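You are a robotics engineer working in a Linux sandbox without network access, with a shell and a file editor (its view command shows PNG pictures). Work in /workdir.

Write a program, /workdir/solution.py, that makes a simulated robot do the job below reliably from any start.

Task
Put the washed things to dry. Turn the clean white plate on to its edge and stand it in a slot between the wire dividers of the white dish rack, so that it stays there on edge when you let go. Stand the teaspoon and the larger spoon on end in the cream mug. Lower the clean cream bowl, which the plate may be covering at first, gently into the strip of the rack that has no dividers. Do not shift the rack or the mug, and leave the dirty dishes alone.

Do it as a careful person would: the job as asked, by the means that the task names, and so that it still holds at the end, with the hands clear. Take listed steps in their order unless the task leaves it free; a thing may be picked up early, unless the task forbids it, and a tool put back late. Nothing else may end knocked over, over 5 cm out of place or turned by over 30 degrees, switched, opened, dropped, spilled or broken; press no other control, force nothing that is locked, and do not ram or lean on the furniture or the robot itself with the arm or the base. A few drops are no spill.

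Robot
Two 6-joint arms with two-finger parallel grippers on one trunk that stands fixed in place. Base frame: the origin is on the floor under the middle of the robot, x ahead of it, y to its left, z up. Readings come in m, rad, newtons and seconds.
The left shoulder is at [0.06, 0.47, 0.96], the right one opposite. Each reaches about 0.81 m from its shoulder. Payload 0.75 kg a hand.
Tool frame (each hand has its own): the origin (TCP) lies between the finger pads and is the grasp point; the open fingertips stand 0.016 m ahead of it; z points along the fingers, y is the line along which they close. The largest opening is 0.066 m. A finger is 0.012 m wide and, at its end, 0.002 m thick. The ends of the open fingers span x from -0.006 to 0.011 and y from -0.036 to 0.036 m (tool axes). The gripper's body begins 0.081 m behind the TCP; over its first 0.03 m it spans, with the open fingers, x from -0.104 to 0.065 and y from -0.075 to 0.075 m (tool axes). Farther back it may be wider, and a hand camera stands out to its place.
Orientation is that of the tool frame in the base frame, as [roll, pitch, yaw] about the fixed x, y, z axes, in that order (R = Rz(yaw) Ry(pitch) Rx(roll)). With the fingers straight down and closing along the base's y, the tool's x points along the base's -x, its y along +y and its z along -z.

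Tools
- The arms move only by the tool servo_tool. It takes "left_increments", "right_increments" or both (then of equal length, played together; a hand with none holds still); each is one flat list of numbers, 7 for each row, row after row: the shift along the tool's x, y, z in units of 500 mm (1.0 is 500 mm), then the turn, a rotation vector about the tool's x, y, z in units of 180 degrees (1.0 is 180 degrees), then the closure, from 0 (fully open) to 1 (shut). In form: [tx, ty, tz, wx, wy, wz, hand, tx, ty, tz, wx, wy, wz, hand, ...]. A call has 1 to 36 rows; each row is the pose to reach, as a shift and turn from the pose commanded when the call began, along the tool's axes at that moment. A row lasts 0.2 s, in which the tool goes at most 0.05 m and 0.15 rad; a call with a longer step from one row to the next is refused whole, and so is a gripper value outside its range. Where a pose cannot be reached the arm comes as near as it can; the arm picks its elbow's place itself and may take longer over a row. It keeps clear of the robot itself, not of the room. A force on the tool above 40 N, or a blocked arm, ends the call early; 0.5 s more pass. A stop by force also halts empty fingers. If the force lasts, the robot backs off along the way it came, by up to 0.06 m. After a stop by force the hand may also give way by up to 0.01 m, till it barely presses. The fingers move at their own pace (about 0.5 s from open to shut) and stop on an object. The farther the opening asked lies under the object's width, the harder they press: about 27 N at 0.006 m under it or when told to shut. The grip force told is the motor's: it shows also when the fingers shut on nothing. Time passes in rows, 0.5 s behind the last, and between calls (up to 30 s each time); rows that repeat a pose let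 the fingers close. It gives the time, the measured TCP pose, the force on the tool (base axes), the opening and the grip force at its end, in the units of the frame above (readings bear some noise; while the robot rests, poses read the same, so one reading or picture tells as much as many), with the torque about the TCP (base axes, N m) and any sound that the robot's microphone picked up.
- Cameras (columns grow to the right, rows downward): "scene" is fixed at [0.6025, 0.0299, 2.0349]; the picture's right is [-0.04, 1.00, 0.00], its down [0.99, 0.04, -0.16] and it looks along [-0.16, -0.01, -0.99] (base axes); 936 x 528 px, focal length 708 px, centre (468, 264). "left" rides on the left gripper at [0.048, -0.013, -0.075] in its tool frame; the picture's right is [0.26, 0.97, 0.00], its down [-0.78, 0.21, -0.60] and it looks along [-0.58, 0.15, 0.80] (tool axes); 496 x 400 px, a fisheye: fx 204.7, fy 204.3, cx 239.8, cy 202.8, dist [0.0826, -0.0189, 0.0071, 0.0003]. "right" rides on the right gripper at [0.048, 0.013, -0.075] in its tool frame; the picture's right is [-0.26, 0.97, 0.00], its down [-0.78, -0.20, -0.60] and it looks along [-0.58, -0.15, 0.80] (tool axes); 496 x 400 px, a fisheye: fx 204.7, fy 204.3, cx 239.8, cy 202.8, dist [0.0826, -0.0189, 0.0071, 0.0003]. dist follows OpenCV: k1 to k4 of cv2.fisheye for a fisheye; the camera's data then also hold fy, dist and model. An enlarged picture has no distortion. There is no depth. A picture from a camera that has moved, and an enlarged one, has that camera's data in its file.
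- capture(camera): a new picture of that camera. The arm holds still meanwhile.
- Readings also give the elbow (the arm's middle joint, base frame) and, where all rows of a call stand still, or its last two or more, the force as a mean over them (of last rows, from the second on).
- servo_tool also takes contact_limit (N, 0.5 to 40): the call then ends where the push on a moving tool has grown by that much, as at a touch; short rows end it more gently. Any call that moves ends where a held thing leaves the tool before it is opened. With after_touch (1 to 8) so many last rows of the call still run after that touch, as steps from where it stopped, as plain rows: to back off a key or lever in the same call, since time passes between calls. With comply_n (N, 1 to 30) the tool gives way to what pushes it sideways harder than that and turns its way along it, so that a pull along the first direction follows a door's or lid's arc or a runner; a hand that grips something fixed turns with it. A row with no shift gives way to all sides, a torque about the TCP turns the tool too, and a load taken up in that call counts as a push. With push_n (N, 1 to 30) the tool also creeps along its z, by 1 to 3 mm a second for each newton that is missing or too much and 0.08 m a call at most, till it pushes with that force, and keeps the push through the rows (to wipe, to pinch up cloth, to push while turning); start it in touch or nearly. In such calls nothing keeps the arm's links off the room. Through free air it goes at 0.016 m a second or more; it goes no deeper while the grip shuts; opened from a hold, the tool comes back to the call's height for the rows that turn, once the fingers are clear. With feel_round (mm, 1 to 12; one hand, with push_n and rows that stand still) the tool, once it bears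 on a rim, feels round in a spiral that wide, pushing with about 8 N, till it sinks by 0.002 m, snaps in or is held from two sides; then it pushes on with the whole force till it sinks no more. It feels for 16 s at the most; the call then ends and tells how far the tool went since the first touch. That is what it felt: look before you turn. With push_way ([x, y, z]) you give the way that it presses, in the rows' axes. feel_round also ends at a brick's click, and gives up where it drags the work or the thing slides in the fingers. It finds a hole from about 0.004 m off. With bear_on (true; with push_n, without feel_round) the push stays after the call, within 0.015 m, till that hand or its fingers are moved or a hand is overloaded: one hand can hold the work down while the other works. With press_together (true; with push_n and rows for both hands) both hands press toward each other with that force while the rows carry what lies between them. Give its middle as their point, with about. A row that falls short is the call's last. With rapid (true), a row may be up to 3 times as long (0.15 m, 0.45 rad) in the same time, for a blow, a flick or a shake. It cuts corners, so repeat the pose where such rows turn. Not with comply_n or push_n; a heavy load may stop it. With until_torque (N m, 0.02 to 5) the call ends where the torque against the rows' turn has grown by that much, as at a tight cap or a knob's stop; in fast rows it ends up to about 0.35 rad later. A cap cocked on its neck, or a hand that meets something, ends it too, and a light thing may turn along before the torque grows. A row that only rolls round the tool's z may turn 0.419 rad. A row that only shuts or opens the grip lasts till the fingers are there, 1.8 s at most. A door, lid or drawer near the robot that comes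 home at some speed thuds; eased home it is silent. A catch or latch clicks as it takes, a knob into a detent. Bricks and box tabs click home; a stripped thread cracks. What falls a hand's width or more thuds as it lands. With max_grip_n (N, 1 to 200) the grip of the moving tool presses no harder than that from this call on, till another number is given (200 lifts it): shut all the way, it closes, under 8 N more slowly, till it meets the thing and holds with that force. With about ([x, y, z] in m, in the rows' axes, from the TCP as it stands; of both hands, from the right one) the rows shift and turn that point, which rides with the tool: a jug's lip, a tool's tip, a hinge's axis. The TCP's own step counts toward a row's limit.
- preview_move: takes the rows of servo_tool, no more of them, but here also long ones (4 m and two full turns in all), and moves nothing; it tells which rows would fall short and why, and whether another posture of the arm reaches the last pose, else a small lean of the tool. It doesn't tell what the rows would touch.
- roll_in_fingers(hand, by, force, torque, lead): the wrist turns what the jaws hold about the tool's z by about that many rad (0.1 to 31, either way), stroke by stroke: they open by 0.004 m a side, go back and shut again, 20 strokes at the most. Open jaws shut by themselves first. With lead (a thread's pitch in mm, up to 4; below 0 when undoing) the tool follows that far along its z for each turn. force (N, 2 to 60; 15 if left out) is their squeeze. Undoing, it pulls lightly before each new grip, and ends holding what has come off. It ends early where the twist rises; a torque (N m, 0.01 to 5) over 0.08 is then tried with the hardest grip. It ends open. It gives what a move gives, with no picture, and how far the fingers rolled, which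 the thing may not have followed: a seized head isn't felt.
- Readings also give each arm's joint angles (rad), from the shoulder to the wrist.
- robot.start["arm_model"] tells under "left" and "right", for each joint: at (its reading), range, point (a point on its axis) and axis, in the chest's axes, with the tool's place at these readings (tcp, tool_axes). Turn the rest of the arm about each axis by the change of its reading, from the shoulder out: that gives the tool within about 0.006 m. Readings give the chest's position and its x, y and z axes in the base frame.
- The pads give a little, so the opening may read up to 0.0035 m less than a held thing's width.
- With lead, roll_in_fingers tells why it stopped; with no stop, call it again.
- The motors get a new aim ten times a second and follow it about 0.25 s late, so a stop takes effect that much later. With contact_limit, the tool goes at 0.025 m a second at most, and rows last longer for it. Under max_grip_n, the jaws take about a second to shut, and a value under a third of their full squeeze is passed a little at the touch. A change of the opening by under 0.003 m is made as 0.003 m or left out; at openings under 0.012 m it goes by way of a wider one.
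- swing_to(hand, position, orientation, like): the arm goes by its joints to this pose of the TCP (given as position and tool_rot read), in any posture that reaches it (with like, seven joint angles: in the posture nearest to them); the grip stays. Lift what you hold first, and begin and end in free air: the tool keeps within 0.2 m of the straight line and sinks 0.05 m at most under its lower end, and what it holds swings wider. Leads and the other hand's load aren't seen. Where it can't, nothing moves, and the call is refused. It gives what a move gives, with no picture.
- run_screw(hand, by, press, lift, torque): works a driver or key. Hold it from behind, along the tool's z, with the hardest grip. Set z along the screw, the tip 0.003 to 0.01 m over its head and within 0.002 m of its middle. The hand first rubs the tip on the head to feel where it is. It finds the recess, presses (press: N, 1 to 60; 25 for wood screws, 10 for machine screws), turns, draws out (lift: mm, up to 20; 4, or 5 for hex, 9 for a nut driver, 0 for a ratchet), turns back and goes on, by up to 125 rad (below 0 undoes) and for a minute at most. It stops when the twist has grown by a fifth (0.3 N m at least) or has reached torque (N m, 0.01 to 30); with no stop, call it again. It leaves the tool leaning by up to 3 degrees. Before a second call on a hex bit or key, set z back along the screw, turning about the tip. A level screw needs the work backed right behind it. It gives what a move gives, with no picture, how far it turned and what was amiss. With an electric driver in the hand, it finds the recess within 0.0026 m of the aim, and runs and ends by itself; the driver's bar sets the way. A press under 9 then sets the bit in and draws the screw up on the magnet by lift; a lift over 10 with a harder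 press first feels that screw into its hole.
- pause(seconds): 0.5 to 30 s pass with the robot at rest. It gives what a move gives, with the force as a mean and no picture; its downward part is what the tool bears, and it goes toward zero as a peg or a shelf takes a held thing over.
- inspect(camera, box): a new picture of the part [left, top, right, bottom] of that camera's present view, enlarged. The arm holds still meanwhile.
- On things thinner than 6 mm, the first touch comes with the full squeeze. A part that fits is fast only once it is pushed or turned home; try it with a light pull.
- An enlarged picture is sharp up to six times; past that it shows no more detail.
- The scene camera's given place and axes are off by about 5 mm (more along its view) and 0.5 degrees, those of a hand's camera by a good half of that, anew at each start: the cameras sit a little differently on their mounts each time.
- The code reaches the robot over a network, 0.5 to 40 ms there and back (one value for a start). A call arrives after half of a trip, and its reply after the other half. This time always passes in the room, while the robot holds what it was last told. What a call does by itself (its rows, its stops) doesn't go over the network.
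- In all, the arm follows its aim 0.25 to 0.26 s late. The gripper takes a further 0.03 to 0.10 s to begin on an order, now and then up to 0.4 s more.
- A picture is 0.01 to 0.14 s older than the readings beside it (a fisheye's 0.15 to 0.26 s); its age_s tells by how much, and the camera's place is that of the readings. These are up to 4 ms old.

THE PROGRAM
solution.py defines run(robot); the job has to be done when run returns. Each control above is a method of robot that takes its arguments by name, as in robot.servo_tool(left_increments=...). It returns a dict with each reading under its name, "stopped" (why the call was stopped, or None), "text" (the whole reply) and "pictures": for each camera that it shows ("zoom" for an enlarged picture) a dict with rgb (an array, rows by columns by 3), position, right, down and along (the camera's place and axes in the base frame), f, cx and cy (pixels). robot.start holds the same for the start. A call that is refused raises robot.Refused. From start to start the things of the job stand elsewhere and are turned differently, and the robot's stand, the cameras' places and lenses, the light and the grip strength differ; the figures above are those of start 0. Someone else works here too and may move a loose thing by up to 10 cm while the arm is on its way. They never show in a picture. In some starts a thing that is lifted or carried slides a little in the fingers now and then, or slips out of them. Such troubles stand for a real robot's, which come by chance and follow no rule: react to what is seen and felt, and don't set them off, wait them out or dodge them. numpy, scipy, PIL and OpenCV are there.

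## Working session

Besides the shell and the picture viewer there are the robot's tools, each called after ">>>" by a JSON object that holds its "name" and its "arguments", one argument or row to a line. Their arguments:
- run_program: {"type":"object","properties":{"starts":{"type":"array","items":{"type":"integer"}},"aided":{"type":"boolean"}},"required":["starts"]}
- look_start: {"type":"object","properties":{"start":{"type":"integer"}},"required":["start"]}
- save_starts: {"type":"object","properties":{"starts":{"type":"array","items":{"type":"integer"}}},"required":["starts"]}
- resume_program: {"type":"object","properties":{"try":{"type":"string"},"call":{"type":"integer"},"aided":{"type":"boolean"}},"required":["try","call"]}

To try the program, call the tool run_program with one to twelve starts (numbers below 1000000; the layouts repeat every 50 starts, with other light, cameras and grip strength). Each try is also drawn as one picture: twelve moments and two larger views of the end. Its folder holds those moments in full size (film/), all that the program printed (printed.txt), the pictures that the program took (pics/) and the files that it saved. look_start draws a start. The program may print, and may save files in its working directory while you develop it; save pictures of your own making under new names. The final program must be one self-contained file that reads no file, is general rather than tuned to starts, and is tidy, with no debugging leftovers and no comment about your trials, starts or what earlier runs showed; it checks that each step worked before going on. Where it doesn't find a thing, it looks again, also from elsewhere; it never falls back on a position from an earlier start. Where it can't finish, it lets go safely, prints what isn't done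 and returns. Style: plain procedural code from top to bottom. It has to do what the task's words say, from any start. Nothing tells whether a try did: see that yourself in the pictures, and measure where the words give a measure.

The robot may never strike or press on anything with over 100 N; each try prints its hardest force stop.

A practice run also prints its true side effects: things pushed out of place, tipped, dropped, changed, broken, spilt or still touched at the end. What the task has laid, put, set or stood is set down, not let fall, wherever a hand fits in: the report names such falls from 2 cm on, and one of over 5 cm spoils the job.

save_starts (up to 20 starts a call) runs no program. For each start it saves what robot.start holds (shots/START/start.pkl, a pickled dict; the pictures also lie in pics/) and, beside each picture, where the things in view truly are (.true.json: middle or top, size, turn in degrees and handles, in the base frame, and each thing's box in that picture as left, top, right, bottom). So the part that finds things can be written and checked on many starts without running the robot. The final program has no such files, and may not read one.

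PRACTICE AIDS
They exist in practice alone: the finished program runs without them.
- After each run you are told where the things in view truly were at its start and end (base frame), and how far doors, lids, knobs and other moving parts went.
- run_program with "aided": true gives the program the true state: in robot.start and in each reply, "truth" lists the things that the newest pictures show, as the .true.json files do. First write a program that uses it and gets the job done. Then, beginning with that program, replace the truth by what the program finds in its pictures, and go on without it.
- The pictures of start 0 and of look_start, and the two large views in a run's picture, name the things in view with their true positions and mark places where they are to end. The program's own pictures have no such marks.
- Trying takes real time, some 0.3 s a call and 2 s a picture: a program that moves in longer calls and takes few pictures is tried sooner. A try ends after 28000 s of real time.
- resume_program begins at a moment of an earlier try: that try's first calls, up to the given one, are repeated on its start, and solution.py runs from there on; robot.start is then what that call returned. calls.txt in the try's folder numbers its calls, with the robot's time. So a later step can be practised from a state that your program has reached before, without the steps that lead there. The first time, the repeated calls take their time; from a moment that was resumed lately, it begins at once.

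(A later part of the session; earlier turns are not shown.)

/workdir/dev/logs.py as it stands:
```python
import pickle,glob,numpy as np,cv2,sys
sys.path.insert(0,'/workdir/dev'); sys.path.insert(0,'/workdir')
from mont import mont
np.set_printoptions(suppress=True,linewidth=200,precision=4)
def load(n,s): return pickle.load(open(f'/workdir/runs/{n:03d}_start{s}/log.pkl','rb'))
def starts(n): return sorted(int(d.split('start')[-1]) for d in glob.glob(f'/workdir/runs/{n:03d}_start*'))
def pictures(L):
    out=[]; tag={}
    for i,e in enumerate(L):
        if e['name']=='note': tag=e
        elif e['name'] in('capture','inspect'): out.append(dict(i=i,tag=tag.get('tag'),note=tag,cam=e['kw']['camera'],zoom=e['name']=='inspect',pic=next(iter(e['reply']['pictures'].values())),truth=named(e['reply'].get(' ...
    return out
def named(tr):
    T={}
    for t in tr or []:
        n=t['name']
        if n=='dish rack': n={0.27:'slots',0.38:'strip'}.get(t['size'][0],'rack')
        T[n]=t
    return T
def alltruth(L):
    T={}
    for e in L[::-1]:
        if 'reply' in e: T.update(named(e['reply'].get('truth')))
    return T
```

```bash
cd /workdir && wc -l src/* && cat dev/build.py && cat dev/res.py
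```

```text
   90 src/0_shapes.py
  208 src/1_base.py
  153 src/2_plan.py
  158 src/2b_moves.py
  190 src/3_see.py
  317 src/4_find.py
  270 src/5_job.py
 1386 total
import sys,importlib.util
ORDER=['1_base','0_shapes','2_plan','2b_moves','3_see','4_find','5_job']
import os
def source(): return ''.join(open(f'/workdir/src/{n}.py').read() for n in ORDER if os.path.exists(f'/workdir/src/{n}.py'))
def module():
    open('/tmp/prog.py','w').write(source()); sp=importlib.util.spec_from_file_location('prog','/tmp/prog.py'); m=importlib.util.module_from_spec(sp); sp.loader.exec_module(m); return m
if __name__=='__main__':
    open('/workdir/solution.py','w').write(source()+''.join(open(f'/workdir/dev/{n}.py').read() for n in sys.argv[1:]))
"""res.py runs: one line a start, from the truth in the log"""
import sys; sys.path.insert(0,'/workdir/dev')
from logs import *
for r in map(int,sys.argv[1:]):
  for s in starts(r):
    L=load(r,s); T={}; F={}
    for e in L:
        N=named(e.get('reply',{}).get('truth')); T.update(N)
        for k,v in N.items(): F.setdefault(k,v)
    st=T['strip']; yaw=np.radians(st['yaw']+90); R=np.array([[np.cos(yaw),np.sin(yaw)],[-np.sin(yaw),np.cos(yaw)]]); c=np.array(st['top'][:2])+.083*R[0]
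    f=lambda n:'%d,%d z%d t%d'%(*(R@(T[n]['centre'][:2]-c)*1e3),T[n]['centre'][2]*1e3-900,T[n].get('tilt',0))
    m=T['mug']; mc=np.array(m['centre'])[:2]-.018*np.array([np.cos(np.radians(m['yaw'])),np.sin(np.radians(m['yaw']))])
    g=lambda n:'r%d z%d'%(np.linalg.norm(T[n]['centre'][:2]-mc)*1e3,T[n]['centre'][2]*1e3-900)
    d=lambda n,k:np.linalg.norm(np.array(T[n][k])-F[n][k])*1e3
    tr=[l[9:].replace('the ','').strip() for l in open('/workdir/runs/%03d_start%d/out.txt'%(r,s)) if l.startswith('Trouble')]
    print(s,'pl',f('side plate'),'| bo',f('cereal bowl'),'| tea',g('teaspoon'),'sp',g('spoon'),'| rack %d mug %d'%(d('strip','top'),d('mug','centre')),'|',' ; '.join('SLIP' if 'left tool' in t else t[:38] for t in tr))
```

```bash
cd /workdir && cat src/1_base.py src/0_shapes.py src/2_plan.py
```

```text
"""Puts the washed things to dry: plate on edge in the rack, spoons in the mug, bowl in the rack.

Things are found by fitting outlines to pictures. The rack's wires tell where a camera truly is,
which corrects the arm's readings. Grips, resting places and routes are searched for against a
model of the hand and of the things. Poses are 4 x 4 matrices, lengths metres, angles radians.
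"""
from functools import cache, partial
from types import SimpleNamespace

import cv2
import numpy as np
from scipy.spatial.transform import Rotation

X, Y, Z = 0, 1, 2
DEG = np.pi / 180
COUNTER = 0.9
RANDOM = np.random.default_rng(0)


class Trouble(Exception):
    """A step did not work."""


# ---------------------------------------------------------------------------------- geometry

def shift(x=0.0, y=0.0, z=0.0):
    offset = np.stack(np.broadcast_arrays(x, y, z), -1)
    pose = np.tile(np.eye(4), offset.shape[:-1] + (1, 1))
    pose[..., :3, 3] = offset
    return pose


def turn(axis, angle):
    i, j = (axis + 1) % 3, (axis + 2) % 3
    pose = np.tile(np.eye(4), np.shape(angle) + (1, 1))
    pose[..., i, i] = pose[..., j, j] = np.cos(angle)
    pose[..., j, i], pose[..., i, j] = np.sin(angle), -np.sin(angle)
    return pose


def nudge(pose, step):
    """The pose shifted by step[:3] and turned about its own origin by step[3:], in base axes."""
    spin = Rotation.from_rotvec(step[..., 3:]).as_matrix() @ pose[..., :3, :3]
    moved = shift(*(pose[..., :3, 3] + step[..., :3]).T)
    moved[..., :3, :3] = spin
    return moved


def difference(pose, other):
    """The step that nudges the other pose on to this one."""
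    spin = Rotation.from_matrix(pose[:3, :3] @ other[:3, :3].T).as_rotvec()
    return np.r_[pose[:3, 3] - other[:3, 3], spin]


def carry(pose, points):
    return points @ pose[..., :3, :3].swapaxes(-1, -2) + pose[..., None, :3, 3]


def length(vectors):
    return np.linalg.norm(vectors, axis=-1)


def excess(value):
    return np.maximum(value, 0)


def search(cost, low, high, tries=600, rounds=40, size=40):
    """Differential evolution: the cheapest parameters between low and high, and their cost."""
    pool = RANDOM.uniform(low, high, (tries, len(low)))
    pool[0] = (np.array(low) + high) / 2
    value = np.concatenate([cost(part.T) for part in np.array_split(pool, 1 + tries // 300)])
    keep = np.argsort(value)[:size]
    pool, value = pool[keep], value[keep]
    for _ in range(rounds):
        leaders = pool[RANDOM.choice(np.argsort(value)[:size // 5], size)]
        one, two = pool[RANDOM.integers(size, size=(2, size))]
        trial = pool + RANDOM.uniform(0.3, 0.9, (size, 1)) * (leaders - pool + one - two)
        trial = np.clip(trial, low, high)
        tried = cost(trial.T)
        better = tried < value
        pool[better], value[better] = trial[better], tried[better]
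    return pool[value.argmin()], value.min()


# ---------------------------------------------------------------------------------- the arms

UPPER_ARM, ELBOW_OFFSET = np.hypot(0.06, 0.3), np.arctan2(0.06, 0.3)
FOREARM, HAND, WIDEST = 0.3, 0.1997, 0.066
LOWEST = np.array([-2.9, -1.6, 0.55, -2.9, 0.3, -2.9])
HIGHEST = np.array([2.9, 1.15, 3.0, 2.9, 2.08, 2.9])
# An arm's error is an offset for each joint and a shift of the shoulder.
NO_ERROR = np.zeros(9)
LIKELY_ERROR = np.r_[[0.5 * DEG] * 3, [2.2 * DEG] * 3, 0.01, 0.01, 0.004]

# Balls (x, y, z, radius) that fill a finger, from its inner face, and the rest of the hand.
FINGER = np.array([(0, .0015, .0135, .0025), (.007, .0015, .0135, .0025), (.004, .004, .001, .007),
                   (.0045, .007, -.012, .01), (.004, .011, -.028, .014), (.004, .013, -.045, .018),
                   (.003, .014, -.065, .022)])
PALM = np.array([(x, y, -.093, .022) for x in (-.017, .014) for y in (-.056, -.028, 0, .028, .056)]
                + [(x, y, -.083, .01) for x in (-.026, 0, .023) for y in (-.068, .068)]
                + [(-.087, 0, -.117, .036), (-.05, 0, -.12, .03), (.052, -.013, -.08, .018),
                   (.052, .013, -.08, .018), (.045, 0, -.11, .025)]
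                + [(0, 0, z, .04) for z in (-.13, -.165, -.2, -.235)])


def forward(arm, joints, error=NO_ERROR):
    """The forearm's frame at the elbow and the tool's pose for joint readings (..., 6)."""
    base, lift, bend, twist, pitch, roll = np.moveaxis(joints + error[:6], -1, 0)
    upper_arm = shift(*arm.shoulder + error[6:]) @ turn(Z, base) @ turn(Y, lift)
    elbow = upper_arm @ shift(0.06, 0, 0.3) @ turn(Y, bend)
    wrist = elbow @ shift(z=FOREARM) @ turn(Z, twist) @ turn(Y, pitch) @ turn(Z, roll)
    return elbow, wrist @ shift(z=HAND)


def solve(arm, tool, error=NO_ERROR):
    """The joint readings for a tool pose. Out of reach, the elbow overshoots its limit."""
    wrist = tool[..., :3, 3] - HAND * tool[..., :3, 2]
    x, y, z = np.moveaxis(wrist - arm.shoulder - error[6:], -1, 0)
    span = (x * x + y * y + z * z - UPPER_ARM ** 2 - FOREARM ** 2) / (2 * UPPER_ARM * FOREARM)
    fold = np.arccos(np.clip(span, -1, 1))
    base, bend = np.arctan2(y, x), fold + ELBOW_OFFSET
    lift = np.arctan2(np.hypot(x, y), z) - ELBOW_OFFSET
    lift = lift - np.arctan2(FOREARM * np.sin(fold), UPPER_ARM + FOREARM * np.cos(fold))
    rest = turn(Y, -lift - bend) @ turn(Z, -base) @ tool
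    twist = np.arctan2(rest[..., 1, 2], rest[..., 0, 2])
    pitch = np.arccos(np.clip(rest[..., 2, 2], -1, 1))
    roll = np.arctan2(rest[..., 2, 1], -rest[..., 2, 0])
    return np.stack([base, lift, bend - excess(span - 1), twist, pitch, roll], -1) - error[:6]


def hand_balls(opening):
    finger = FINGER + [0, opening / 2, 0, 0]
    return np.vstack([finger, finger * [1, -1, 1, 1], PALM])


def take_reading(arm, reply):
    arm.read = shift(*reply[arm.side + "_position"])
    arm.read[:3, :3] = Rotation.from_euler("xyz", reply[arm.side + "_tool_rot"]).as_matrix()
    arm.width, arm.support = reply[arm.side + "_gripper_width"], reply[arm.side + "_wrist_force"][Z]


def true_pose(arm):
    return forward(arm, solve(arm, arm.read), arm.error)[1]


def learn_error(arm, hand):
    """Changes the arm's error in the likeliest way that explains a sighting of the hand."""
    joints, believed = solve(arm, arm.read), true_pose(arm)
    slope = np.array([difference(forward(arm, joints, arm.error + probe)[1], believed)
                      for probe in 0.01 * np.diag(LIKELY_ERROR)]).T / 0.01
    arm.error = arm.error + LIKELY_ERROR * (np.linalg.pinv(slope) @ difference(hand, believed))


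def follow(arm, poses):
    """Commands these tool poses one after the other."""
    for first in range(0, len(poses), 18):
        part = poses[first:first + 18]
        rows = np.linalg.inv(arm.aim) @ part
        rows = np.c_[rows[:, :3, 3] / 0.5, Rotation.from_matrix(rows[:, :3, :3]).as_rotvec() / np.pi,
                     np.full(len(part), 1 - arm.opening / WIDEST)]
        reply = arm.robot.servo_tool(**{arm.side + "_increments": rows.ravel().tolist()})
        take_reading(arm, reply)
        arm.aim = part[-1]
        if reply["stopped"] or "out of reach" in reply["text"]:
            arm.aim = arm.read
            raise Trouble(f"the {arm.side} arm {reply['stopped'] or 'fell short'}")


def joints_for(arm, pose):
    """The joint readings that bring the hand to a true pose, or as near to it as is safe."""
    return np.clip(solve(arm, pose, arm.error), LOWEST - 0.1, HIGHEST + 0.1)


def stepped(start, step, stride):
    count = int(max(length(step[:3]) / stride, length(step[3:]) / 0.08)) + 1
    return nudge(start, np.outer(np.arange(1, count + 1) / count, step))


def slide(arm, goal, stride=0.02):
    """Moves straight to a true pose. The soft arm trails its command, so it goes by the reading."""
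    follow(arm, stepped(arm.aim, difference(forward(arm, joints_for(arm, goal))[1], arm.read), stride))


def creep(arm, way, stride, touch=0, play=0):
    """Feels its way through true poses, stride millimetres at a time, till they end or it is held up.

    Friction alone can stall the arm for some steps, so only on the last millimetres, where a touch
    is expected, does it stop at the first sign of one. Once held up, it stops pressing. Toward the
    end it lets itself be guided off its way by some play, so as not to shove what guides it.
    """
    legs = zip([true_pose(arm), *way], way)
    path = np.vstack([stepped(start, difference(end, start), 0.001) for start, end in legs])
    done = stalls = 0
    while done < len(path) - 2:
        support = arm.support
        slack = np.repeat([play, 4 * play], 3) * (len(path) - done < 2 * touch)
        guided = np.clip(difference(true_pose(arm), path[done]), -slack, slack)
        slide(arm, nudge(path[min(done + stride, len(path) - 1)], guided))
        nearest = length(path[:, :3, 3] - true_pose(arm)[:3, 3]).argmin()
        done, stalls = max(done, nearest), stalls + 1 if nearest < done + stride / 3 else 0
        touches = len(path) - done < touch and (stalls > 1 or arm.support > support + 8)
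        if touches or stalls > 6 or arm.support > 20:
            return follow(arm, stepped(arm.aim, difference(arm.read, arm.aim), 0.02))


def set_grip(arm, opening):
    arm.opening = opening
    follow(arm, np.array([arm.aim] * 3))


# ---------------------------------------------------------------------------------- the things
# Frames: the rack's and the mug's lie on the counter under their middles, x toward the dividers or
# the handle. The plate's and the bowl's lie in the middle of the rim, z out of the hollow. A
# spoon's lies on the counter under its middle, x toward its bowl.

def strokes(corners, spacing):
    """A line through corners, cut into short strokes (count, 2, 3)."""
    corners = np.array(corners, float)
    run = np.r_[0, length(np.diff(corners, axis=0)).cumsum()]
    cuts = np.linspace(0, run[-1], int(run[-1] / spacing) + 2)
    points = np.stack([np.interp(cuts, run, column) for column in corners.T], -1)
    return np.stack([points[:-1], points[1:]], 1)


def ring(radius, z, count):
    angle = np.linspace(0, 2 * np.pi, count + 1)
    points = np.c_[radius * np.cos(angle), radius * np.sin(angle), np.full(count + 1, z)]
    return np.stack([points[:-1], points[1:]], 1)


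def rack_wires():
    wires = []
    for a, b, z in ((.157, .207, .122), (.1553, .2052, .073), (.1518, .2017, .022)):
        for side in (-1, 1):
            wires += [strokes([(side * a, -.18, z), (side * a, .18, z)], .03),
                      strokes([(-.13, side * b, z), (.13, side * b, z)], .02)]
    wires += [strokes([(a, -.19, .0184), (a, .19, .0184)], .05) for a in (-.088, -.003, .099)]
    for b in np.r_[-.175, -.145, DIVIDERS]:
        wires.append(strokes([(-.135, b, .0214), (.135, b, .0214)], .05))
        wires += [strokes([(side * .1506, b, .035), (side * .1566, b, .115)], .05) for side in (-1, 1)]
    for b in DIVIDERS:
        wires.append(strokes([(.015, b - .0045, .096), (.081, b - .0045, .096)], .025))
        wires += [strokes([(a, b - .0003, .03), (a, b - .0027, .075)], .05) for a in (-.003, .099)]
    return np.vstack(wires)


def spoon_outline(scale):
    """The edges of a spoon's handle and of its bowl."""
    along, height, half_width = SPOON_SHAPE.T * scale
    sides = [np.c_[along, side * half_width, height] for side in (1, -1)]
    neck = half_width[1:].argmin() + 1
    handle = np.vstack([sides[0][neck::-1], sides[1][:neck + 1]])
    bowl = np.vstack([sides[0][neck + 1:], sides[1][:neck:-1]])
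    return [strokes(handle, 0.005 * scale), strokes(bowl, 0.004 * scale)]


def spoon_probes(scale):
    """Points left of, on and right of a spoon's handle, and inside, near and round its bowl's rim."""
    along, height, half_width = SPOON_SHAPE.T * scale
    places = np.linspace(along[1], along[6], 24)
    handle = [np.c_[places, share * np.interp(places, along, half_width) + gap, np.interp(places, along, height)]
              for share, gap in ((-1, -0.005), (-0.5, 0), (0.5, 0), (1, 0.005))]
    bowl = [ring(1, 1, 24)[:, 0] * (scale * np.array([0.029 * share, 0.019 * share, z]) + [gap, gap, 0])
            + [0.065 * scale, 0, 0] for share, z, gap in ((0.45, 0.005, 0), (0.85, 0.011, 0), (1, 0.012, 0.004))]
    return np.array(handle + bowl)


DIVIDERS, DIVIDER_LEAN = -0.095 + 0.03 * np.arange(10), 3.2 * DEG
RACK_FEET = np.array([(a, b, 0) for a in (-0.125, 0.125) for b in (-0.175, 0.175)])
# Place along the large spoon, height over the counter and half width.
SPOON_SHAPE = np.array([(-94.5, 2, 2.5), (-90.5, 2, 5), (-80, 2.5, 5.4), (-55, 4, 5.4), (-30, 8, 4.4),
                        (0, 13, 3.1), (27, 16, 2.3), (35, 14, 3.5), (40, 14, 11), (50, 13, 17.3),
                        (60, 12.5, 19.3), (70, 12, 18.7), (80, 11.5, 15.8), (90, 11, 9.3),
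                        (94.5, 11, 3.5)]) / 1000
SPOON_SCALE = {"teaspoon": 0.74, "spoon": 1.0}
OUTLINES = {"rack": [rack_wires()],
            "plate": [ring(0.0995, -0.001, 90)],
            "bowl": [ring(0.0748, -0.002, 72)],
            "mug": [np.vstack([ring(0.0394, 0.094, 40), ring(0.0356, 0.094, 40)])],
            "teaspoon": spoon_outline(SPOON_SCALE["teaspoon"]),
            "spoon": spoon_outline(SPOON_SCALE["spoon"])}
MUG_HANDLE = np.vstack([strokes([(.045, y, .083), (.055, y, .082), (.066, y, .072), (.071, y, .055),
                                 (.066, y, .04)], 0.003) for y in (-0.007, 0.007)])
PROBES = {name: spoon_probes(scale) for name, scale in SPOON_SCALE.items()}


def filling(*rings):
    """Balls (x, y, z, radius) that stand for a round thing, from rings (radius, z, count, thickness)."""
    return np.vstack([np.c_[ring(r, z, count)[:, 0], np.full(count, size)] for r, z, count, size in rings])


BALLS = {"plate": filling((.096, -.003, 24, .004), (.06, -.015, 8, .005)),
         "bowl": filling((.071, -.004, 20, .004), (.058, -.03, 12, .007), (.03, -.06, 6, .006)),
         "mug": filling((.036, .002, 12, .004), (.036, .092, 12, .004)),
         "rack": np.array([(a, b, z, .003) for a in np.linspace(-.16, .16, 5) for b in np.linspace(-.21, .21, 5)
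                           for z in (.015, .125)]),
         **{name: scale * np.insert(SPOON_SHAPE[[0, 3, 5, 7, 10, 13]], 1, 0, axis=1)
            for name, scale in SPOON_SCALE.items()}}


# ---------------------------------------------------------------------------------- planning

def solid(one, two):
    """Distance to the body that lies inside two surfaces which meet at right angles."""
    return np.hypot(excess(one), excess(two)) + np.minimum(np.maximum(one, two), 0)


def distance_to(name, x, y, z):
    """Distance from points, given in a thing's own frame, to that thing."""
    if name == "rack":
        outline = solid(abs(x) - 0.135, abs(y) - 0.185) - 0.02
        dividers = solid(solid(abs(x - 0.048) - 0.053, abs(y - 0.04) - 0.137), z - 0.099)
        return np.minimum(solid(abs(outline) - 0.005, z - 0.125), dividers)
    if name == "mug":
        handle = solid(solid(abs(x - 0.058) - 0.02, abs(y) - 0.007), z - 0.088)
        return np.minimum(solid(abs(np.hypot(x, y) - 0.037) - 0.002, z - 0.095), handle)
    if name == "plate":
        return solid(np.hypot(x, y) - 0.1, abs(z + 0.01) - 0.01)
    if name == "bowl":
        return solid(np.hypot(x, y) - 0.075 - 0.3 * np.minimum(z, 0), abs(z + 0.034) - 0.034)
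    along, height, half_width = SPOON_SHAPE.T * SPOON_SCALE[name]
    flat = solid(abs(x) - along[-1], abs(y) - np.interp(x, along, half_width))
    return solid(flat, abs(z - np.interp(x, along, height)) - 0.002)


def clearance(world, arm, points, skip):
    """Distance from points to the nearest thing, the other arm or the unexamined surroundings."""
    x, y, z = np.moveaxis(points, -1, 0)
    gap = solid(0.55 - x, COUNTER + 0.6 - z)
    if "room" not in skip:
        gap = np.minimum(gap, solid(np.minimum(world.left_limit - y, world.middle[X] + 0.3 - x), z - COUNTER - 0.28))
    if "counter" not in skip:
        gap = np.minimum(gap, z - COUNTER)
    for name, pose in world.things.items():
        if name not in skip and name != arm.holds:
            local = carry(np.linalg.inv(pose), points)
            gap = np.minimum(gap, distance_to(name, *np.moveaxis(local, -1, 0)))
    for other in world.arms:
        column = np.hypot(x - other.shoulder[X], y - other.shoulder[Y]) - 0.05
        gap = np.minimum(gap, solid(column, z - other.shoulder[Z] - 0.03))
        if other is not arm:
            elbow = forward(other, solve(other, other.read))[0]
            for centre, radius in ((other.read @ shift(z=-0.11), 0.14), (elbow @ shift(z=0.22), 0.1),
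                                   (elbow @ shift(z=0.05), 0.1)):
                gap = np.minimum(gap, length(points - centre[:3, 3]) - radius)
    return gap


def crowding(world, arm, tool, balls, margin, skip=()):
    """How far balls that ride on the tool come inside the margin round things. Near misses count more."""
    gap = (clearance(world, arm, carry(tool, balls[:, :3]), skip) - balls[:, 3]).min(-1)
    return excess(margin - gap) + 3 * excess(margin / 3 - gap)


def strain(world, arm, joints):
    """How far joint angles pass their limits or bring the forearm near things, in about metres."""
    forearm = np.array([(0, 0, z, 0.045) for z in (0.1, 0.17, 0.24)])
    beyond = (excess(LOWEST - joints) + excess(joints - HIGHEST)).sum(-1)
    lift, bend = joints[..., 1], joints[..., 2]
    ahead = UPPER_ARM * np.sin(lift + ELBOW_OFFSET) + FOREARM * np.sin(lift + bend)
    overhead = 2 * excess(0.12 - ahead)  # With the wrist over the shoulder, the arm can turn inside out.
    return 0.15 * beyond + overhead + crowding(world, arm, forward(arm, joints, arm.error)[0], forearm, 0.02)


def posture_cost(world, arm, poses):
    """The cost of going straight through tool poses (steps, candidates, 4, 4)."""
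    joints = solve(arm, np.array(poses), arm.error)
    jumps = excess(abs(np.diff(joints, axis=0)) - 0.7).sum((0, -1))
    effort = abs(joints[0] - solve(arm, arm.aim)).sum(-1)
    stretch = excess(1 - joints[..., 2]).max(0)  # A straight elbow turns friction into false force.
    return strain(world, arm, joints).max(0) + 0.02 * jumps + 0.0002 * effort + 0.08 * stretch ** 2


def outer_balls(arm):
    """The balls of the hand as it is, and of what it holds."""
    balls = hand_balls(max(arm.opening, arm.width))
    if not arm.holds:
        return balls
    load = BALLS[arm.holds]
    return np.vstack([balls, np.c_[carry(arm.grip, load[:, :3]), load[:, 3]]])


def plan_route(world, arm, goal):
    """Joint angles along a route to a true pose. It comes near to things only toward its ends."""
    ends = np.array([solve(arm, arm.aim), joints_for(arm, goal)])
    balls, marks = outer_balls(arm), np.linspace(0, 1, 36)

    def route(bends, shares):
        waves = np.sin(shares[:, None] * np.pi * [1, 2])
        return ends[0] + shares[:, None] * (ends[1] - ends[0]) + waves @ bends.T.reshape(-1, 2, 6)

    def hazards(bends, margin):
        joints = route(bends, marks)
        tool = forward(arm, joints, arm.error)[1]
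        near = crowding(world, arm, tool, balls, margin)
        return near + strain(world, arm, joints) + 2 * load_strain(arm.holds, arm.grip, tool)

    def cost(bends):
        return (hazards(bends, 0.045) ** 2).mean(-1) ** 0.5 + 0.002 * length(bends.T)

    def is_clear(bends, margin, stretch):
        found = hazards(bends, margin)[0]
        return np.all(found < np.maximum(found[0] * (marks < stretch), found[-1] * (marks > 1 - stretch)) + 0.005)

    best = np.zeros(12)
    if hazards(best, 0)[0, -1] > 0.05:
        raise Trouble(f"the {arm.side} arm has no room where it is to go")
    for reach, rounds in ((0.4, 50), (0.8, 100), (1.2, 150)):
        if is_clear(best, 0.03, 0.3):
            break
        limit = reach * np.r_[np.ones(6), np.full(6, 0.5)]
        best = min(best, search(cost, -limit, limit, 600, rounds)[0], key=cost)
    if not is_clear(best, 0.008, 0.8):
        raise Trouble(f"the {arm.side} arm found no clear route")
    return route(best, np.linspace(0, 1, 400))[0]


def travel(world, arm, goal):
    """Goes through free air to a true pose, more slowly with a load."""
    joints = plan_route(world, arm, goal)
    poses = forward(arm, joints)[1]
    rows = np.maximum(length(np.diff(poses[:, :3, 3], axis=0)) / 0.04,
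                      abs(np.diff(joints, axis=0)).sum(-1) / 0.14).cumsum() / (0.7 if arm.holds else 1)
    marks = np.linspace(0, rows[-1], int(rows[-1]) + 2)[1:]
    follow(arm, poses[np.r_[np.searchsorted(rows, marks[:-1]) + 1, -1, -1]])


def load_strain(name, grip, tool):
    """A plate twists between the pads unless it hangs under them; a bowl is kept upright."""
    if name == "plate":
        lever = tool[..., Z, X] * grip[..., Z, 3] - tool[..., Z, Z] * grip[..., X, 3]
        return excess(abs(lever) - 0.028)
    if name == "bowl":
        return 0.2 * excess(np.cos(20 * DEG) - (tool @ grip)[..., Z, Z])
    return np.zeros(tool.shape[:-2])


def look_over(world, arm, target, distance=0.36, slant=(0.0, 0.0)):
    """Brings the hand's camera over a point, as near to the given slant as the arm can reach."""
    def pose(ahead, aside, back):
        pointing = turn(X, aside) @ turn(Y, np.pi - ahead)
        return shift(*target) @ pointing @ shift(-arm.mount[X, 3], 0, -arm.mount[Z, 3] - back)

    def cost(choice):
        ahead, aside, back = choice
        tool = pose(*choice)
        wish = np.hypot(ahead - slant[0], aside - slant[1]) + 4 * abs(back - distance)
        near = crowding(world, arm, tool, outer_balls(arm), 0.05)
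        return posture_cost(world, arm, [tool]) + near + load_strain(arm.holds, arm.grip, tool) + 0.005 * wish

    travel(world, arm, pose(*search(cost, [-0.3, -1.25, 0.2], [1.1, 1.25, 0.75], 600, 30)[0]))
```

```bash
cd /workdir && cat src/2b_moves.py src/3_see.py
```

```text
# The ranges from which a grip (place, tilt, lean, give, side) and a resting place (place, spin, roll,
# drop, side) are chosen. The sign of side chooses between two ways round. The plate is always taken
# so that the hand's camera sees its face.
ROUND, NONE, EITHER = (-4, 4), (0, 0), (-1, 1)
GRIP_RANGE = {"plate": [ROUND, (19.4 * DEG, 19.4 * DEG), (-10 * DEG, 10 * DEG), (0, 28 * DEG), NONE],
              "bowl": [ROUND, (13 * DEG, 17 * DEG), (-30 * DEG, 30 * DEG), NONE, EITHER],
              "teaspoon": [(-0.04, 0.012), (-30 * DEG, 30 * DEG), (-35 * DEG, 45 * DEG), (-0.4, 0.4), EITHER],
              "spoon": [(-0.05, 0.018), (-30 * DEG, 30 * DEG), (-25 * DEG, 45 * DEG), (-0.3, 0.3), EITHER]}
REST_RANGE = {"plate": [(-0.49, 8.49), ROUND, (0, 12 * DEG), NONE, EITHER],
              "bowl": [(-0.49, 7.49), ROUND, NONE, NONE, NONE],
              "teaspoon": [(10 * DEG, 34 * DEG), ROUND, (-np.pi, np.pi), (0, 0.03), NONE],
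              "spoon": [(10 * DEG, 24 * DEG), ROUND, (-np.pi, np.pi), (0, 0.03), NONE]}
# Along the strip, the bowl has most room before the first divider, and else midway between two.
BOWL_SPOTS = np.r_[-0.12, DIVIDERS[:7] + 0.012]
EASY_SPOON_GRIP = (-0.033, 0, 8 * DEG, 0, -1)
OPENING = {"plate": 0.036, "bowl": 0.036, "teaspoon": 0.022, "spoon": 0.027}
RELEASE = {**OPENING, "plate": WIDEST}  # Let go, the plate leans over in its slot.


def grip_on(name, choice, shut=True):
    """The tool's pose in a thing's frame. As the fingers shut, the thing may give by an angle."""
    place, tilt, lean, give, side = choice
    give = 0 if shut else give
    way_round = turn(Z, np.where(side < 0, 0, np.pi))
    if name in SPOON_SCALE:
        dip = 0.016 * np.cos(lean) + 0.006 * abs(np.sin(lean)) + 0.01 * abs(np.sin(tilt))
        aside = -0.005 * np.sin(tilt)  # The upper finger must touch first; the lower one would flip the spoon.
        return shift(place, aside) @ turn(Z, give) @ turn(X, tilt) @ shift(z=dip) @ turn(Y, np.pi - lean) @ way_round
    if name == "plate":
        rim = shift(-0.091, 0, -0.006) @ turn(Y, np.pi / 2 + tilt + give)
    else:
        rim = shift(-0.0715, 0, -0.007) @ turn(Y, np.pi - tilt)
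    return turn(Z, place) @ rim @ turn(X, lean) @ turn(Z, np.pi / 2) @ way_round


def way_to_grip(name, pose, choice):
    """Tool poses before the thing, nearly on it, on it, a little over it and well over it."""
    tool = pose @ grip_on(name, choice, shut=False)
    before = tool @ shift(z=-0.07 if name == "plate" else -0.1)
    return np.array([before, tool @ shift(z=-0.03), tool, shift(z=0.04) @ tool, shift(z=0.085) @ tool])


def on_end(name, lean, roll):
    """A spoon's pose as it stands on the tip of its bowl and leans toward x."""
    tip, height, _ = SPOON_SHAPE[-1] * SPOON_SCALE[name]
    return turn(Y, lean + np.pi / 2) @ turn(X, roll + np.pi) @ shift(-tip, 0, -height)


def way_to_rest(world, name, choice):
    """The thing's poses over its resting place, on the way in and at rest."""
    place, spin, roll, drop, side = choice
    if name == "plate":  # The rim enters in the middle of the slot, then makes room for the foot.
        slot = world.things["rack"] @ shift(0.046, DIVIDERS[0] + 0.015 + 0.03 * np.round(place), 0.024)
        slot = slot @ turn(X, DIVIDER_LEAN) @ turn(Z, np.where(side < 0, 0, np.pi))
        standing = shift(z=0.1) @ turn(X, -np.pi / 2) @ turn(Z, spin)
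        return np.array([slot @ shift(0, aside, up) @ turn(X, -share * roll) @ standing
                         for aside, up, share in ((0, 0.1, 1), (0.001, 0.062, 0.8), (0.008, 0.025, 0), (0.009, 0, 0))])
    if name == "bowl":  # Tipped a little, its rim is under the rack's top wire before it fills the strip.
        spot = world.things["rack"] @ shift(0, BOWL_SPOTS[np.round(place).astype(int)], 0.092)
        stages = (-0.074, 0.115, 12), (-0.075, 0.044, 12), (-0.0815, 0.031, 8), (-0.0805, 0.016, 0), (-0.08, 0, 0)
        return np.array([spot @ shift(across, 0, up) @ turn(Y, -tip * DEG) @ turn(Z, spin)
                         for across, up, tip in stages])
    mug = shift(*world.things["mug"][:3, 3]) @ turn(Z, spin)
    return np.array([mug @ shift(ahead * np.tan(place), 0, up) @ on_end(name, place, roll)
                     for ahead, up in ((-0.015, 0.125), (-0.02, 0.07), (drop - 0.035, drop + 0.012))])


def grip_cost(world, arm, name, pose, choice):
    place, tilt, lean, give, _ = choice
    way = way_to_grip(name, pose, choice)
    balls = hand_balls(OPENING[name])
    tips = balls[:, Z] > -0.02
    near = np.maximum(crowding(world, arm, way, balls[tips], 0.012, (name, "counter")),
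                      crowding(world, arm, way, balls[~tips], 0.022, (name,)))
    cost = near.max(0) + 0.2 * near.mean(0) + posture_cost(world, arm, way) + 0.004 * lean ** 2 + 0.02 * abs(give)
    if name in SPOON_SCALE:  # Tilted fingertips hold only the spoon's high, narrow neck.
        height = np.interp(place, *SPOON_SHAPE.T[:2] * SPOON_SCALE[name])
        cost += 0.01 * tilt ** 2 + 4 * excess(0.004 + 0.016 * abs(np.sin(tilt)) - height)
        held = way[2] @ np.linalg.inv(grip_on(name, choice))
        cost += crowding(world, arm, held, BALLS[name], 0, (name, "counter"))
    return cost


def rest_cost(world, arm, name, grip, choice):
    """The grip is the thing's pose in the tool's frame."""
    place, spin, roll, drop, _ = choice
    way = way_to_rest(world, name, choice)
    tools = way @ np.linalg.inv(grip)
    tools = np.concatenate([shift(z=0.03) @ tools[:1], tools, tools[-1:] @ shift(z=-0.07)])
    near = crowding(world, arm, tools, hand_balls(RELEASE[name]), 0.018, (name,))
    load = crowding(world, arm, way, BALLS[name], 0.03, (name, "rack", "mug", "counter", *SPOON_SCALE))
    cost = near.max(0) + 0.2 * near.mean(0) + load.max(0) + load_strain(name, grip, tools).max(0)
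    if name == "plate":  # The bowl will need a spot within reach, well away from the plate.
        rack = world.things["rack"]
        spots = carry(rack, shift(-0.079, BOWL_SPOTS)[:, :3, 3])
        aside = abs(carry(np.linalg.inv(way[-1]), spots)[..., Z])
        cost += 0.3 * (excess(length(spots - arm.shoulder) - 0.58) + excess(0.15 - aside)).min(-1)
        cost += 0.01 * roll + 0.003 * (abs(place - 4) > 3.5)
        if rack[X, X] > 0.9 and rack[Y, X] > -0.03:  # The strip's left foot may be over the counter's edge.
            cost += 0.003 * excess(np.round(place) - 5)  # A plate near it would rock the rack and roll away.
    if name == "bowl":
        cost += 0.004 * (place > 0.5)
    if name in SPOON_SCALE:  # With its back to the mug's wall, a spoon stays as it is put.
        cost += 0.003 * excess(abs(roll) - 40 * DEG)
        for other in set(SPOON_SCALE) & set(world.placed):  # It goes down best beside the other, not across it.
            handle = -world.things[other][:3, X]
            cost += 0.0015 * excess(0.4 - np.cos(spin - np.arctan2(handle[Y], handle[X])))
    return cost + 0.15 * drop + excess(drop - 0.01) + posture_cost(world, arm, tools)


def rest_cost_from(world, arm, name, tool, choice):
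    """What has been measured at one pose of the tool holds only near it, so straying from it costs."""
    change = np.linalg.inv(tool) @ way_to_rest(world, name, choice)[0] @ np.linalg.inv(arm.grip)
    moved, turned = length(change[..., :3, 3]), Rotation.from_matrix(change[..., :3, :3]).magnitude()
    return rest_cost(world, arm, name, arm.grip, choice) + 0.3 * excess(moved - 0.02) + 0.05 * excess(turned - 0.15)


def spot_cost(world, spot):
    """A spoon is laid only on bare counter, no farther out than the rack and the mug stand."""
    patch = carry(spot, np.array([(x, y, 0) for x in np.linspace(-0.09, 0.09, 7) for y in (-0.02, 0.02)]))
    bare = np.median([sample(view.roomy, pixels_of(view, patch.reshape(-1, 14, 3))) for view in world.survey], 0)
    beyond = excess(world.middle[X] - 0.13 - patch[..., X]) + excess(patch[..., X] - world.things["mug"][X, 3] - 0.03)
    return 0.2 * excess(0.5 - bare).max(-1).reshape(spot.shape[:-2]) + beyond.max(-1)


def choose(cost, *ranges):
    """The best of a few searches, and its cost."""
    low, high = np.vstack(ranges).T
    return min((search(cost, low, high, 1500, 60) for _ in range(4)), key=lambda found: found[1])


def plan_grip(world, arm, name, may_detour):
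    """A grip from which a thing can be put in its place. A spoon that lies too cramped for that
    gets some other grip, and a roomier spot to be laid on first."""
    pose = world.things[name]

    def direct_cost(choice):
        grip = np.linalg.inv(grip_on(name, choice[:5]))
        return grip_cost(world, arm, name, pose, choice[:5]) + rest_cost(world, arm, name, grip, choice[5:])

    def spot_for(choice):
        return shift(choice[5], choice[6]) @ pose @ turn(Z, choice[7])

    def detour_cost(choice):
        spot = spot_for(choice)
        grips = ((pose, choice[:5]), (spot, choice[:5]), (spot, EASY_SPOON_GRIP))
        return 0.003 + spot_cost(world, spot) + sum(grip_cost(world, arm, name, *grip) for grip in grips)

    (choice, cost), spot = choose(direct_cost, GRIP_RANGE[name], REST_RANGE[name]), None
    if may_detour and name in SPOON_SCALE and cost > 0.007:
        detour, price = choose(detour_cost, GRIP_RANGE[name], [(-0.2, 0.2), (-0.25, 0.25), (-2, 2)])
        if price < cost:
            choice, cost, spot = detour, price, spot_for(detour)
    if cost > 0.1:
        raise Trouble(f"there is no room to take the {name}")
    return choice[:5], spot


# ---------------------------------------------------------------------------------- pictures

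def make_view(picture, pose=None):
    """A picture with its camera's pose, which by default is the one that the robot tells."""
    if pose is None:
        pose = shift(*picture["position"])
        axes = np.array([picture["right"], picture["down"], picture["along"]]).T
        pose[:3, :3] = Rotation.from_matrix(axes).as_matrix()
    return SimpleNamespace(picture=picture, image=picture["rgb"].astype(np.float32), pose=pose, fields={})


def project(view, points):
    """Pixels, as column + 1j * row, of points in the camera's frame."""
    lens = view.picture
    x, y, z = np.moveaxis(points.astype(np.float32), -1, 0)
    if lens.get("model") == "fisheye":
        radius = np.hypot(x, y) + 1e-9
        angle = np.arctan2(radius, z)
        scale = angle / radius * np.polyval(np.r_[lens["dist"][::-1], 1].astype(np.float32), angle * angle)
    else:
        scale = 1 / np.maximum(z, 1e-3)
    pixels = lens["f"] * x * scale + lens["cx"] - 0.5
    return (pixels + 1j * (lens.get("fy", lens["f"]) * y * scale + lens["cy"] - 0.5)).astype(np.complex64)


def pixels_of(view, points):
    return project(view, carry(np.linalg.inv(view.pose), points))


def sample(image, pixels):
    return cv2.remap(image, pixels.real.copy(), pixels.imag.copy(), cv2.INTER_LINEAR)


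def line_field(image, blur, wires):
    """Where edges, or bright wires, run: their direction at double angle, and what isn't dark."""
    smooth = cv2.GaussianBlur(image, (0, 0), blur)
    if wires:
        xx, yy, xy = (cv2.Sobel(smooth[..., 2], -1, *order) for order in ((2, 0), (0, 2), (1, 1)))
        lines = xx - yy + 2j * xy
        lines *= np.clip(-(xx + yy) / (abs(lines) + 1e-6) + 0.5, 0, 1)
    else:
        lines = -((cv2.Sobel(smooth, -1, 1, 0) + 1j * cv2.Sobel(smooth, -1, 0, 1)) ** 2).sum(-1)
        lines /= np.sqrt(abs(lines)) + 1e-6
    grey = image.mean(-1)
    lit = cv2.dilate(np.uint8(grey > 0.4 * np.percentile(grey, 90)), np.ones((7, 7))) > 0
    lines *= lit / (abs(lines) + 2 * np.median(abs(lines[lit])) + 1e-6) if lit.any() else 0
    return np.dstack([lines.real, lines.imag, lit]).astype(np.float32)


def agreement(view, outline, poses, blur=1.0):
    """How well an outline at each of these poses lies on the picture's lines, from 0 to 1."""
    kind = blur, outline is OUTLINES["rack"][0]
    if kind not in view.fields:
        view.fields[kind] = line_field(view.image, *kind)
    to_camera = (np.linalg.inv(view.pose) @ poses).reshape(-1, 4, 4).astype(np.float32)
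    ends = project(view, carry(to_camera, outline.reshape(-1, 3).astype(np.float32)))
    found = sample(view.fields[kind], (ends[:, ::2] + ends[:, 1::2]) / 2)
    way = (ends[:, 1::2] - ends[:, ::2]) ** 2
    match = (found[..., 0] * way.real + found[..., 1] * way.imag) / (abs(way) + 0.1)
    return match.sum(-1) / np.maximum(found[..., 2].sum(-1), 0.6 * len(outline))


def overlook(view, outline, pose, blur):
    """Wipes a thing's own lines out of what other outlines are compared with."""
    field = view.fields[blur, False] = line_field(view.image, blur, False)
    pixels = pixels_of(view, carry(pose, outline))
    width = 0.003 * view.picture["f"] / length(pose[:3, 3] - view.pose[:3, 3])
    cv2.polylines(field, np.int32(np.dstack([pixels.real, pixels.imag])), False, (0, 0, 0), int(width + 2 * blur))


def likeness(views, parts, blur, poses):
    """Agreement over several pictures, in which an outline's worst part counts most."""
    scores = np.mean([[agreement(view, part, poses, blur) for part in parts] for view in views], 0)
    return (scores.mean(0) + scores.min(0)) / 2


def openness(view, poses):
    """The cosine between the line of sight and the axis of a dish at each of these poses."""
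    local = np.linalg.inv(view.pose) @ poses
    return abs((local[..., :3, Z] * local[..., :3, 3]).sum(-1)) / length(local[..., :3, 3])


def mark_bare_counter(world, view):
    """Notes for each pixel how much it looks like bare counter. The rack's floor and the mug leave it open."""
    grey = cv2.GaussianBlur(view.image, (0, 0), 0.6).mean(-1)
    usual = np.log(np.median(grey[grey >= 0.4 * np.percentile(grey, 90)]) + 12)
    local = np.log(cv2.medianBlur(np.uint8(grey), 61) + np.float32(12))
    odd = abs(np.log(grey + 12) - np.where(abs(local - usual) < 0.3, local, usual))
    tint = np.log(cv2.GaussianBlur(view.image, (0, 0), 1.5) + 12) @ np.float32([1, 0, -1])
    odd += 3 * excess(abs(tint - np.median(tint[odd <= np.percentile(odd, 30)])) - 0.06)
    bare, hidden = excess(1 - 2 * odd).astype(np.float32), np.zeros(odd.shape, np.uint8)
    for name in {"rack", "mug"} & set(world.things):
        body = BALLS[name][:, :3] * ((0.9, 0.9, 0) if name == "rack" else 1)
        points = carry(np.linalg.inv(view.pose) @ world.things[name], body)
        pixels = project(view, points[points[:, Z] > 0.02])
        if len(pixels):
            hull = cv2.convexHull(np.int32(np.clip(np.c_[pixels.real, pixels.imag], -1e4, 1e4)))
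            cv2.fillConvexPoly(hidden, hull, 1)
    view.bare, view.roomy = np.where(hidden, np.float32(0.6), bare), cv2.blur(bare * (hidden == 0), (15, 15))


def spoon_likeness(view, name, poses):
    """How well a spoon lying at each of these poses explains the edges and the gap in the counter."""
    pixels = pixels_of(view, carry(poses.reshape(-1, 4, 4), PROBES[name].reshape(-1, 3)))
    bare = 1 - sample(1 - view.bare, pixels).reshape(-1, 7, 24)  # Outside the picture it shows no spoon.
    thirds = bare[:, :4].reshape(-1, 4, 3, 8)
    handle = thirds[:, ::3].mean(-1).min(1) - thirds[:, 1:3].min(1).mean(-1)
    bowl = np.sort(bare[:, 6])[:, 12:].mean(-1) - bare[:, 4:6].mean(-1).max(1)
    contrast = np.c_[handle, bowl, bowl]
    return (contrast.mean(1) + contrast.min(1)) / 4 + likeness([view], OUTLINES[name], 1.0, poses) / 2


def difference_of(view, old, new):
    """A view that shows what has changed between two pictures."""
    return SimpleNamespace(picture=view.picture, image=new.image - old.image + 128, pose=view.pose, fields={})


def change_in(view, other, hand):
    """A view that is positive where it differs from the other one, negative where not, and 0 on the hand."""
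    new, old = (np.log(cv2.GaussianBlur(each.image, (0, 0), 0.8) + 30) for each in (view, other))
    new -= np.median(new - old, (0, 1))
    nearest = np.clip(new, cv2.erode(old, np.ones((3, 3))), cv2.dilate(old, np.ones((3, 3))))
    change = np.minimum(5 * abs(new - nearest).max(-1), 1) - 0.4
    balls = hand_balls(0.006)
    for each in (view, other):
        centres = carry(np.linalg.inv(each.pose) @ hand, balls[:, :3])
        sizes = each.picture["f"] * (balls[:, 3] + 0.003) / np.maximum(centres[:, Z], 0.02)
        for pixel, size in zip(project(each, centres), sizes):
            cv2.circle(change, (int(pixel.real), int(pixel.imag)), int(size), 0, -1)
    return SimpleNamespace(picture=view.picture, image=cv2.GaussianBlur(change, (0, 0), 1.5), pose=view.pose)


def cover(changes, name, poses):
    """How well a spoon at each of these poses covers what has changed, and no more."""
    points = carry(poses.reshape(-1, 4, 4), PROBES[name][:, ::2].reshape(-1, 3))
    found = np.mean([sample(view.image, pixels_of(view, points)) for view in changes], 0)
    return found.reshape(-1, 7, 12).mean(-1) @ [0, 0.25, 0.25, 0, 0.25, 0.25, -0.3]


def fit(score, poses_for, spread, tries=600, rounds=40, caution=0.03):
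    """The best scoring pose of those that parameters within the spread give, and its score."""
    spread = np.array(spread)

    def cost(choice):
        return caution * ((choice.T / spread) ** 2).mean(-1) - score(poses_for(choice))

    pose = poses_for(search(cost, -spread, spread, tries, rounds)[0])
    return pose, score(pose)[0]


def scan(view, name, height, middle, reach):
    """The likeliest level poses of a thing within reach of a point, along x and along y."""
    step = 0.004 if name == "rack" else 0.003
    count, border = int(2 * reach / step), int(length(np.vstack(OUTLINES[name])[..., :2]).max() / step) + 4
    offsets = step * np.arange(-border, count + border) - reach
    xs, ys = np.meshgrid(middle[X] + offsets, middle[Y] + offsets, indexing="ij")

    @cache
    def layer(z):
        pixels = pixels_of(view, np.dstack([xs, ys, np.full_like(xs, height + z)]))
        if name in SPOON_SCALE:
            return sample(cv2.GaussianBlur(view.bare, (0, 0), 1), pixels)
        field = line_field(sample(cv2.GaussianBlur(view.image, (0, 0), 0.8), pixels), 0.8, name == "rack")
        return field[..., 0] + 1j * field[..., 1]

    def mean_at(points, weights):
        cells = np.round(points[:, :2] / step).astype(int) + border
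        return sum((layer(round(z / 0.006) * 0.006)[i:i + count, j:j + count] * weight).real
                   for (i, j), z, weight in zip(cells, points[:, Z], weights)) / len(points)

    def score_at(yaw):
        if name in SPOON_SCALE:
            bare = [mean_at(row[::2], np.ones(12, np.float32)) for row in carry(turn(Z, yaw), PROBES[name])]
            handle = np.minimum(bare[0], bare[3]) - (bare[1] + bare[2]) / 2
            bowl = 0.3 + 0.6 * bare[6] - (bare[4] + bare[5]) / 2
            return (handle + bowl) / 2 + np.minimum(handle, bowl)
        outline = OUTLINES[name][0]
        level = carry(turn(Z, yaw), outline[abs(outline[:, 1, Z] - outline[:, 0, Z]) < 0.003][::2])
        way = level[:, 1] - level[:, 0]
        return mean_at(level.mean(1), np.exp(-2j * np.arctan2(way[:, X], way[:, Y])).astype(np.complex64))

    yaws = np.arange(0, 360, {"rack": 2, "teaspoon": 4, "spoon": 3}.get(name, 360)) * DEG
    scores = np.array([score_at(yaw) for yaw in yaws])
    best = scores.max(0)
    peaks = np.argwhere((best == cv2.dilate(best, np.ones((5, 5)))) & (best > 0))
    peaks = peaks[np.argsort(-best[tuple(peaks.T)])[:8 if name in SPOON_SCALE else 4]]
    return [shift(*middle[:2] + step * peak - reach, height) @ turn(Z, yaws[scores[:, peak[0], peak[1]].argmax()])
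            for peak in peaks]
```

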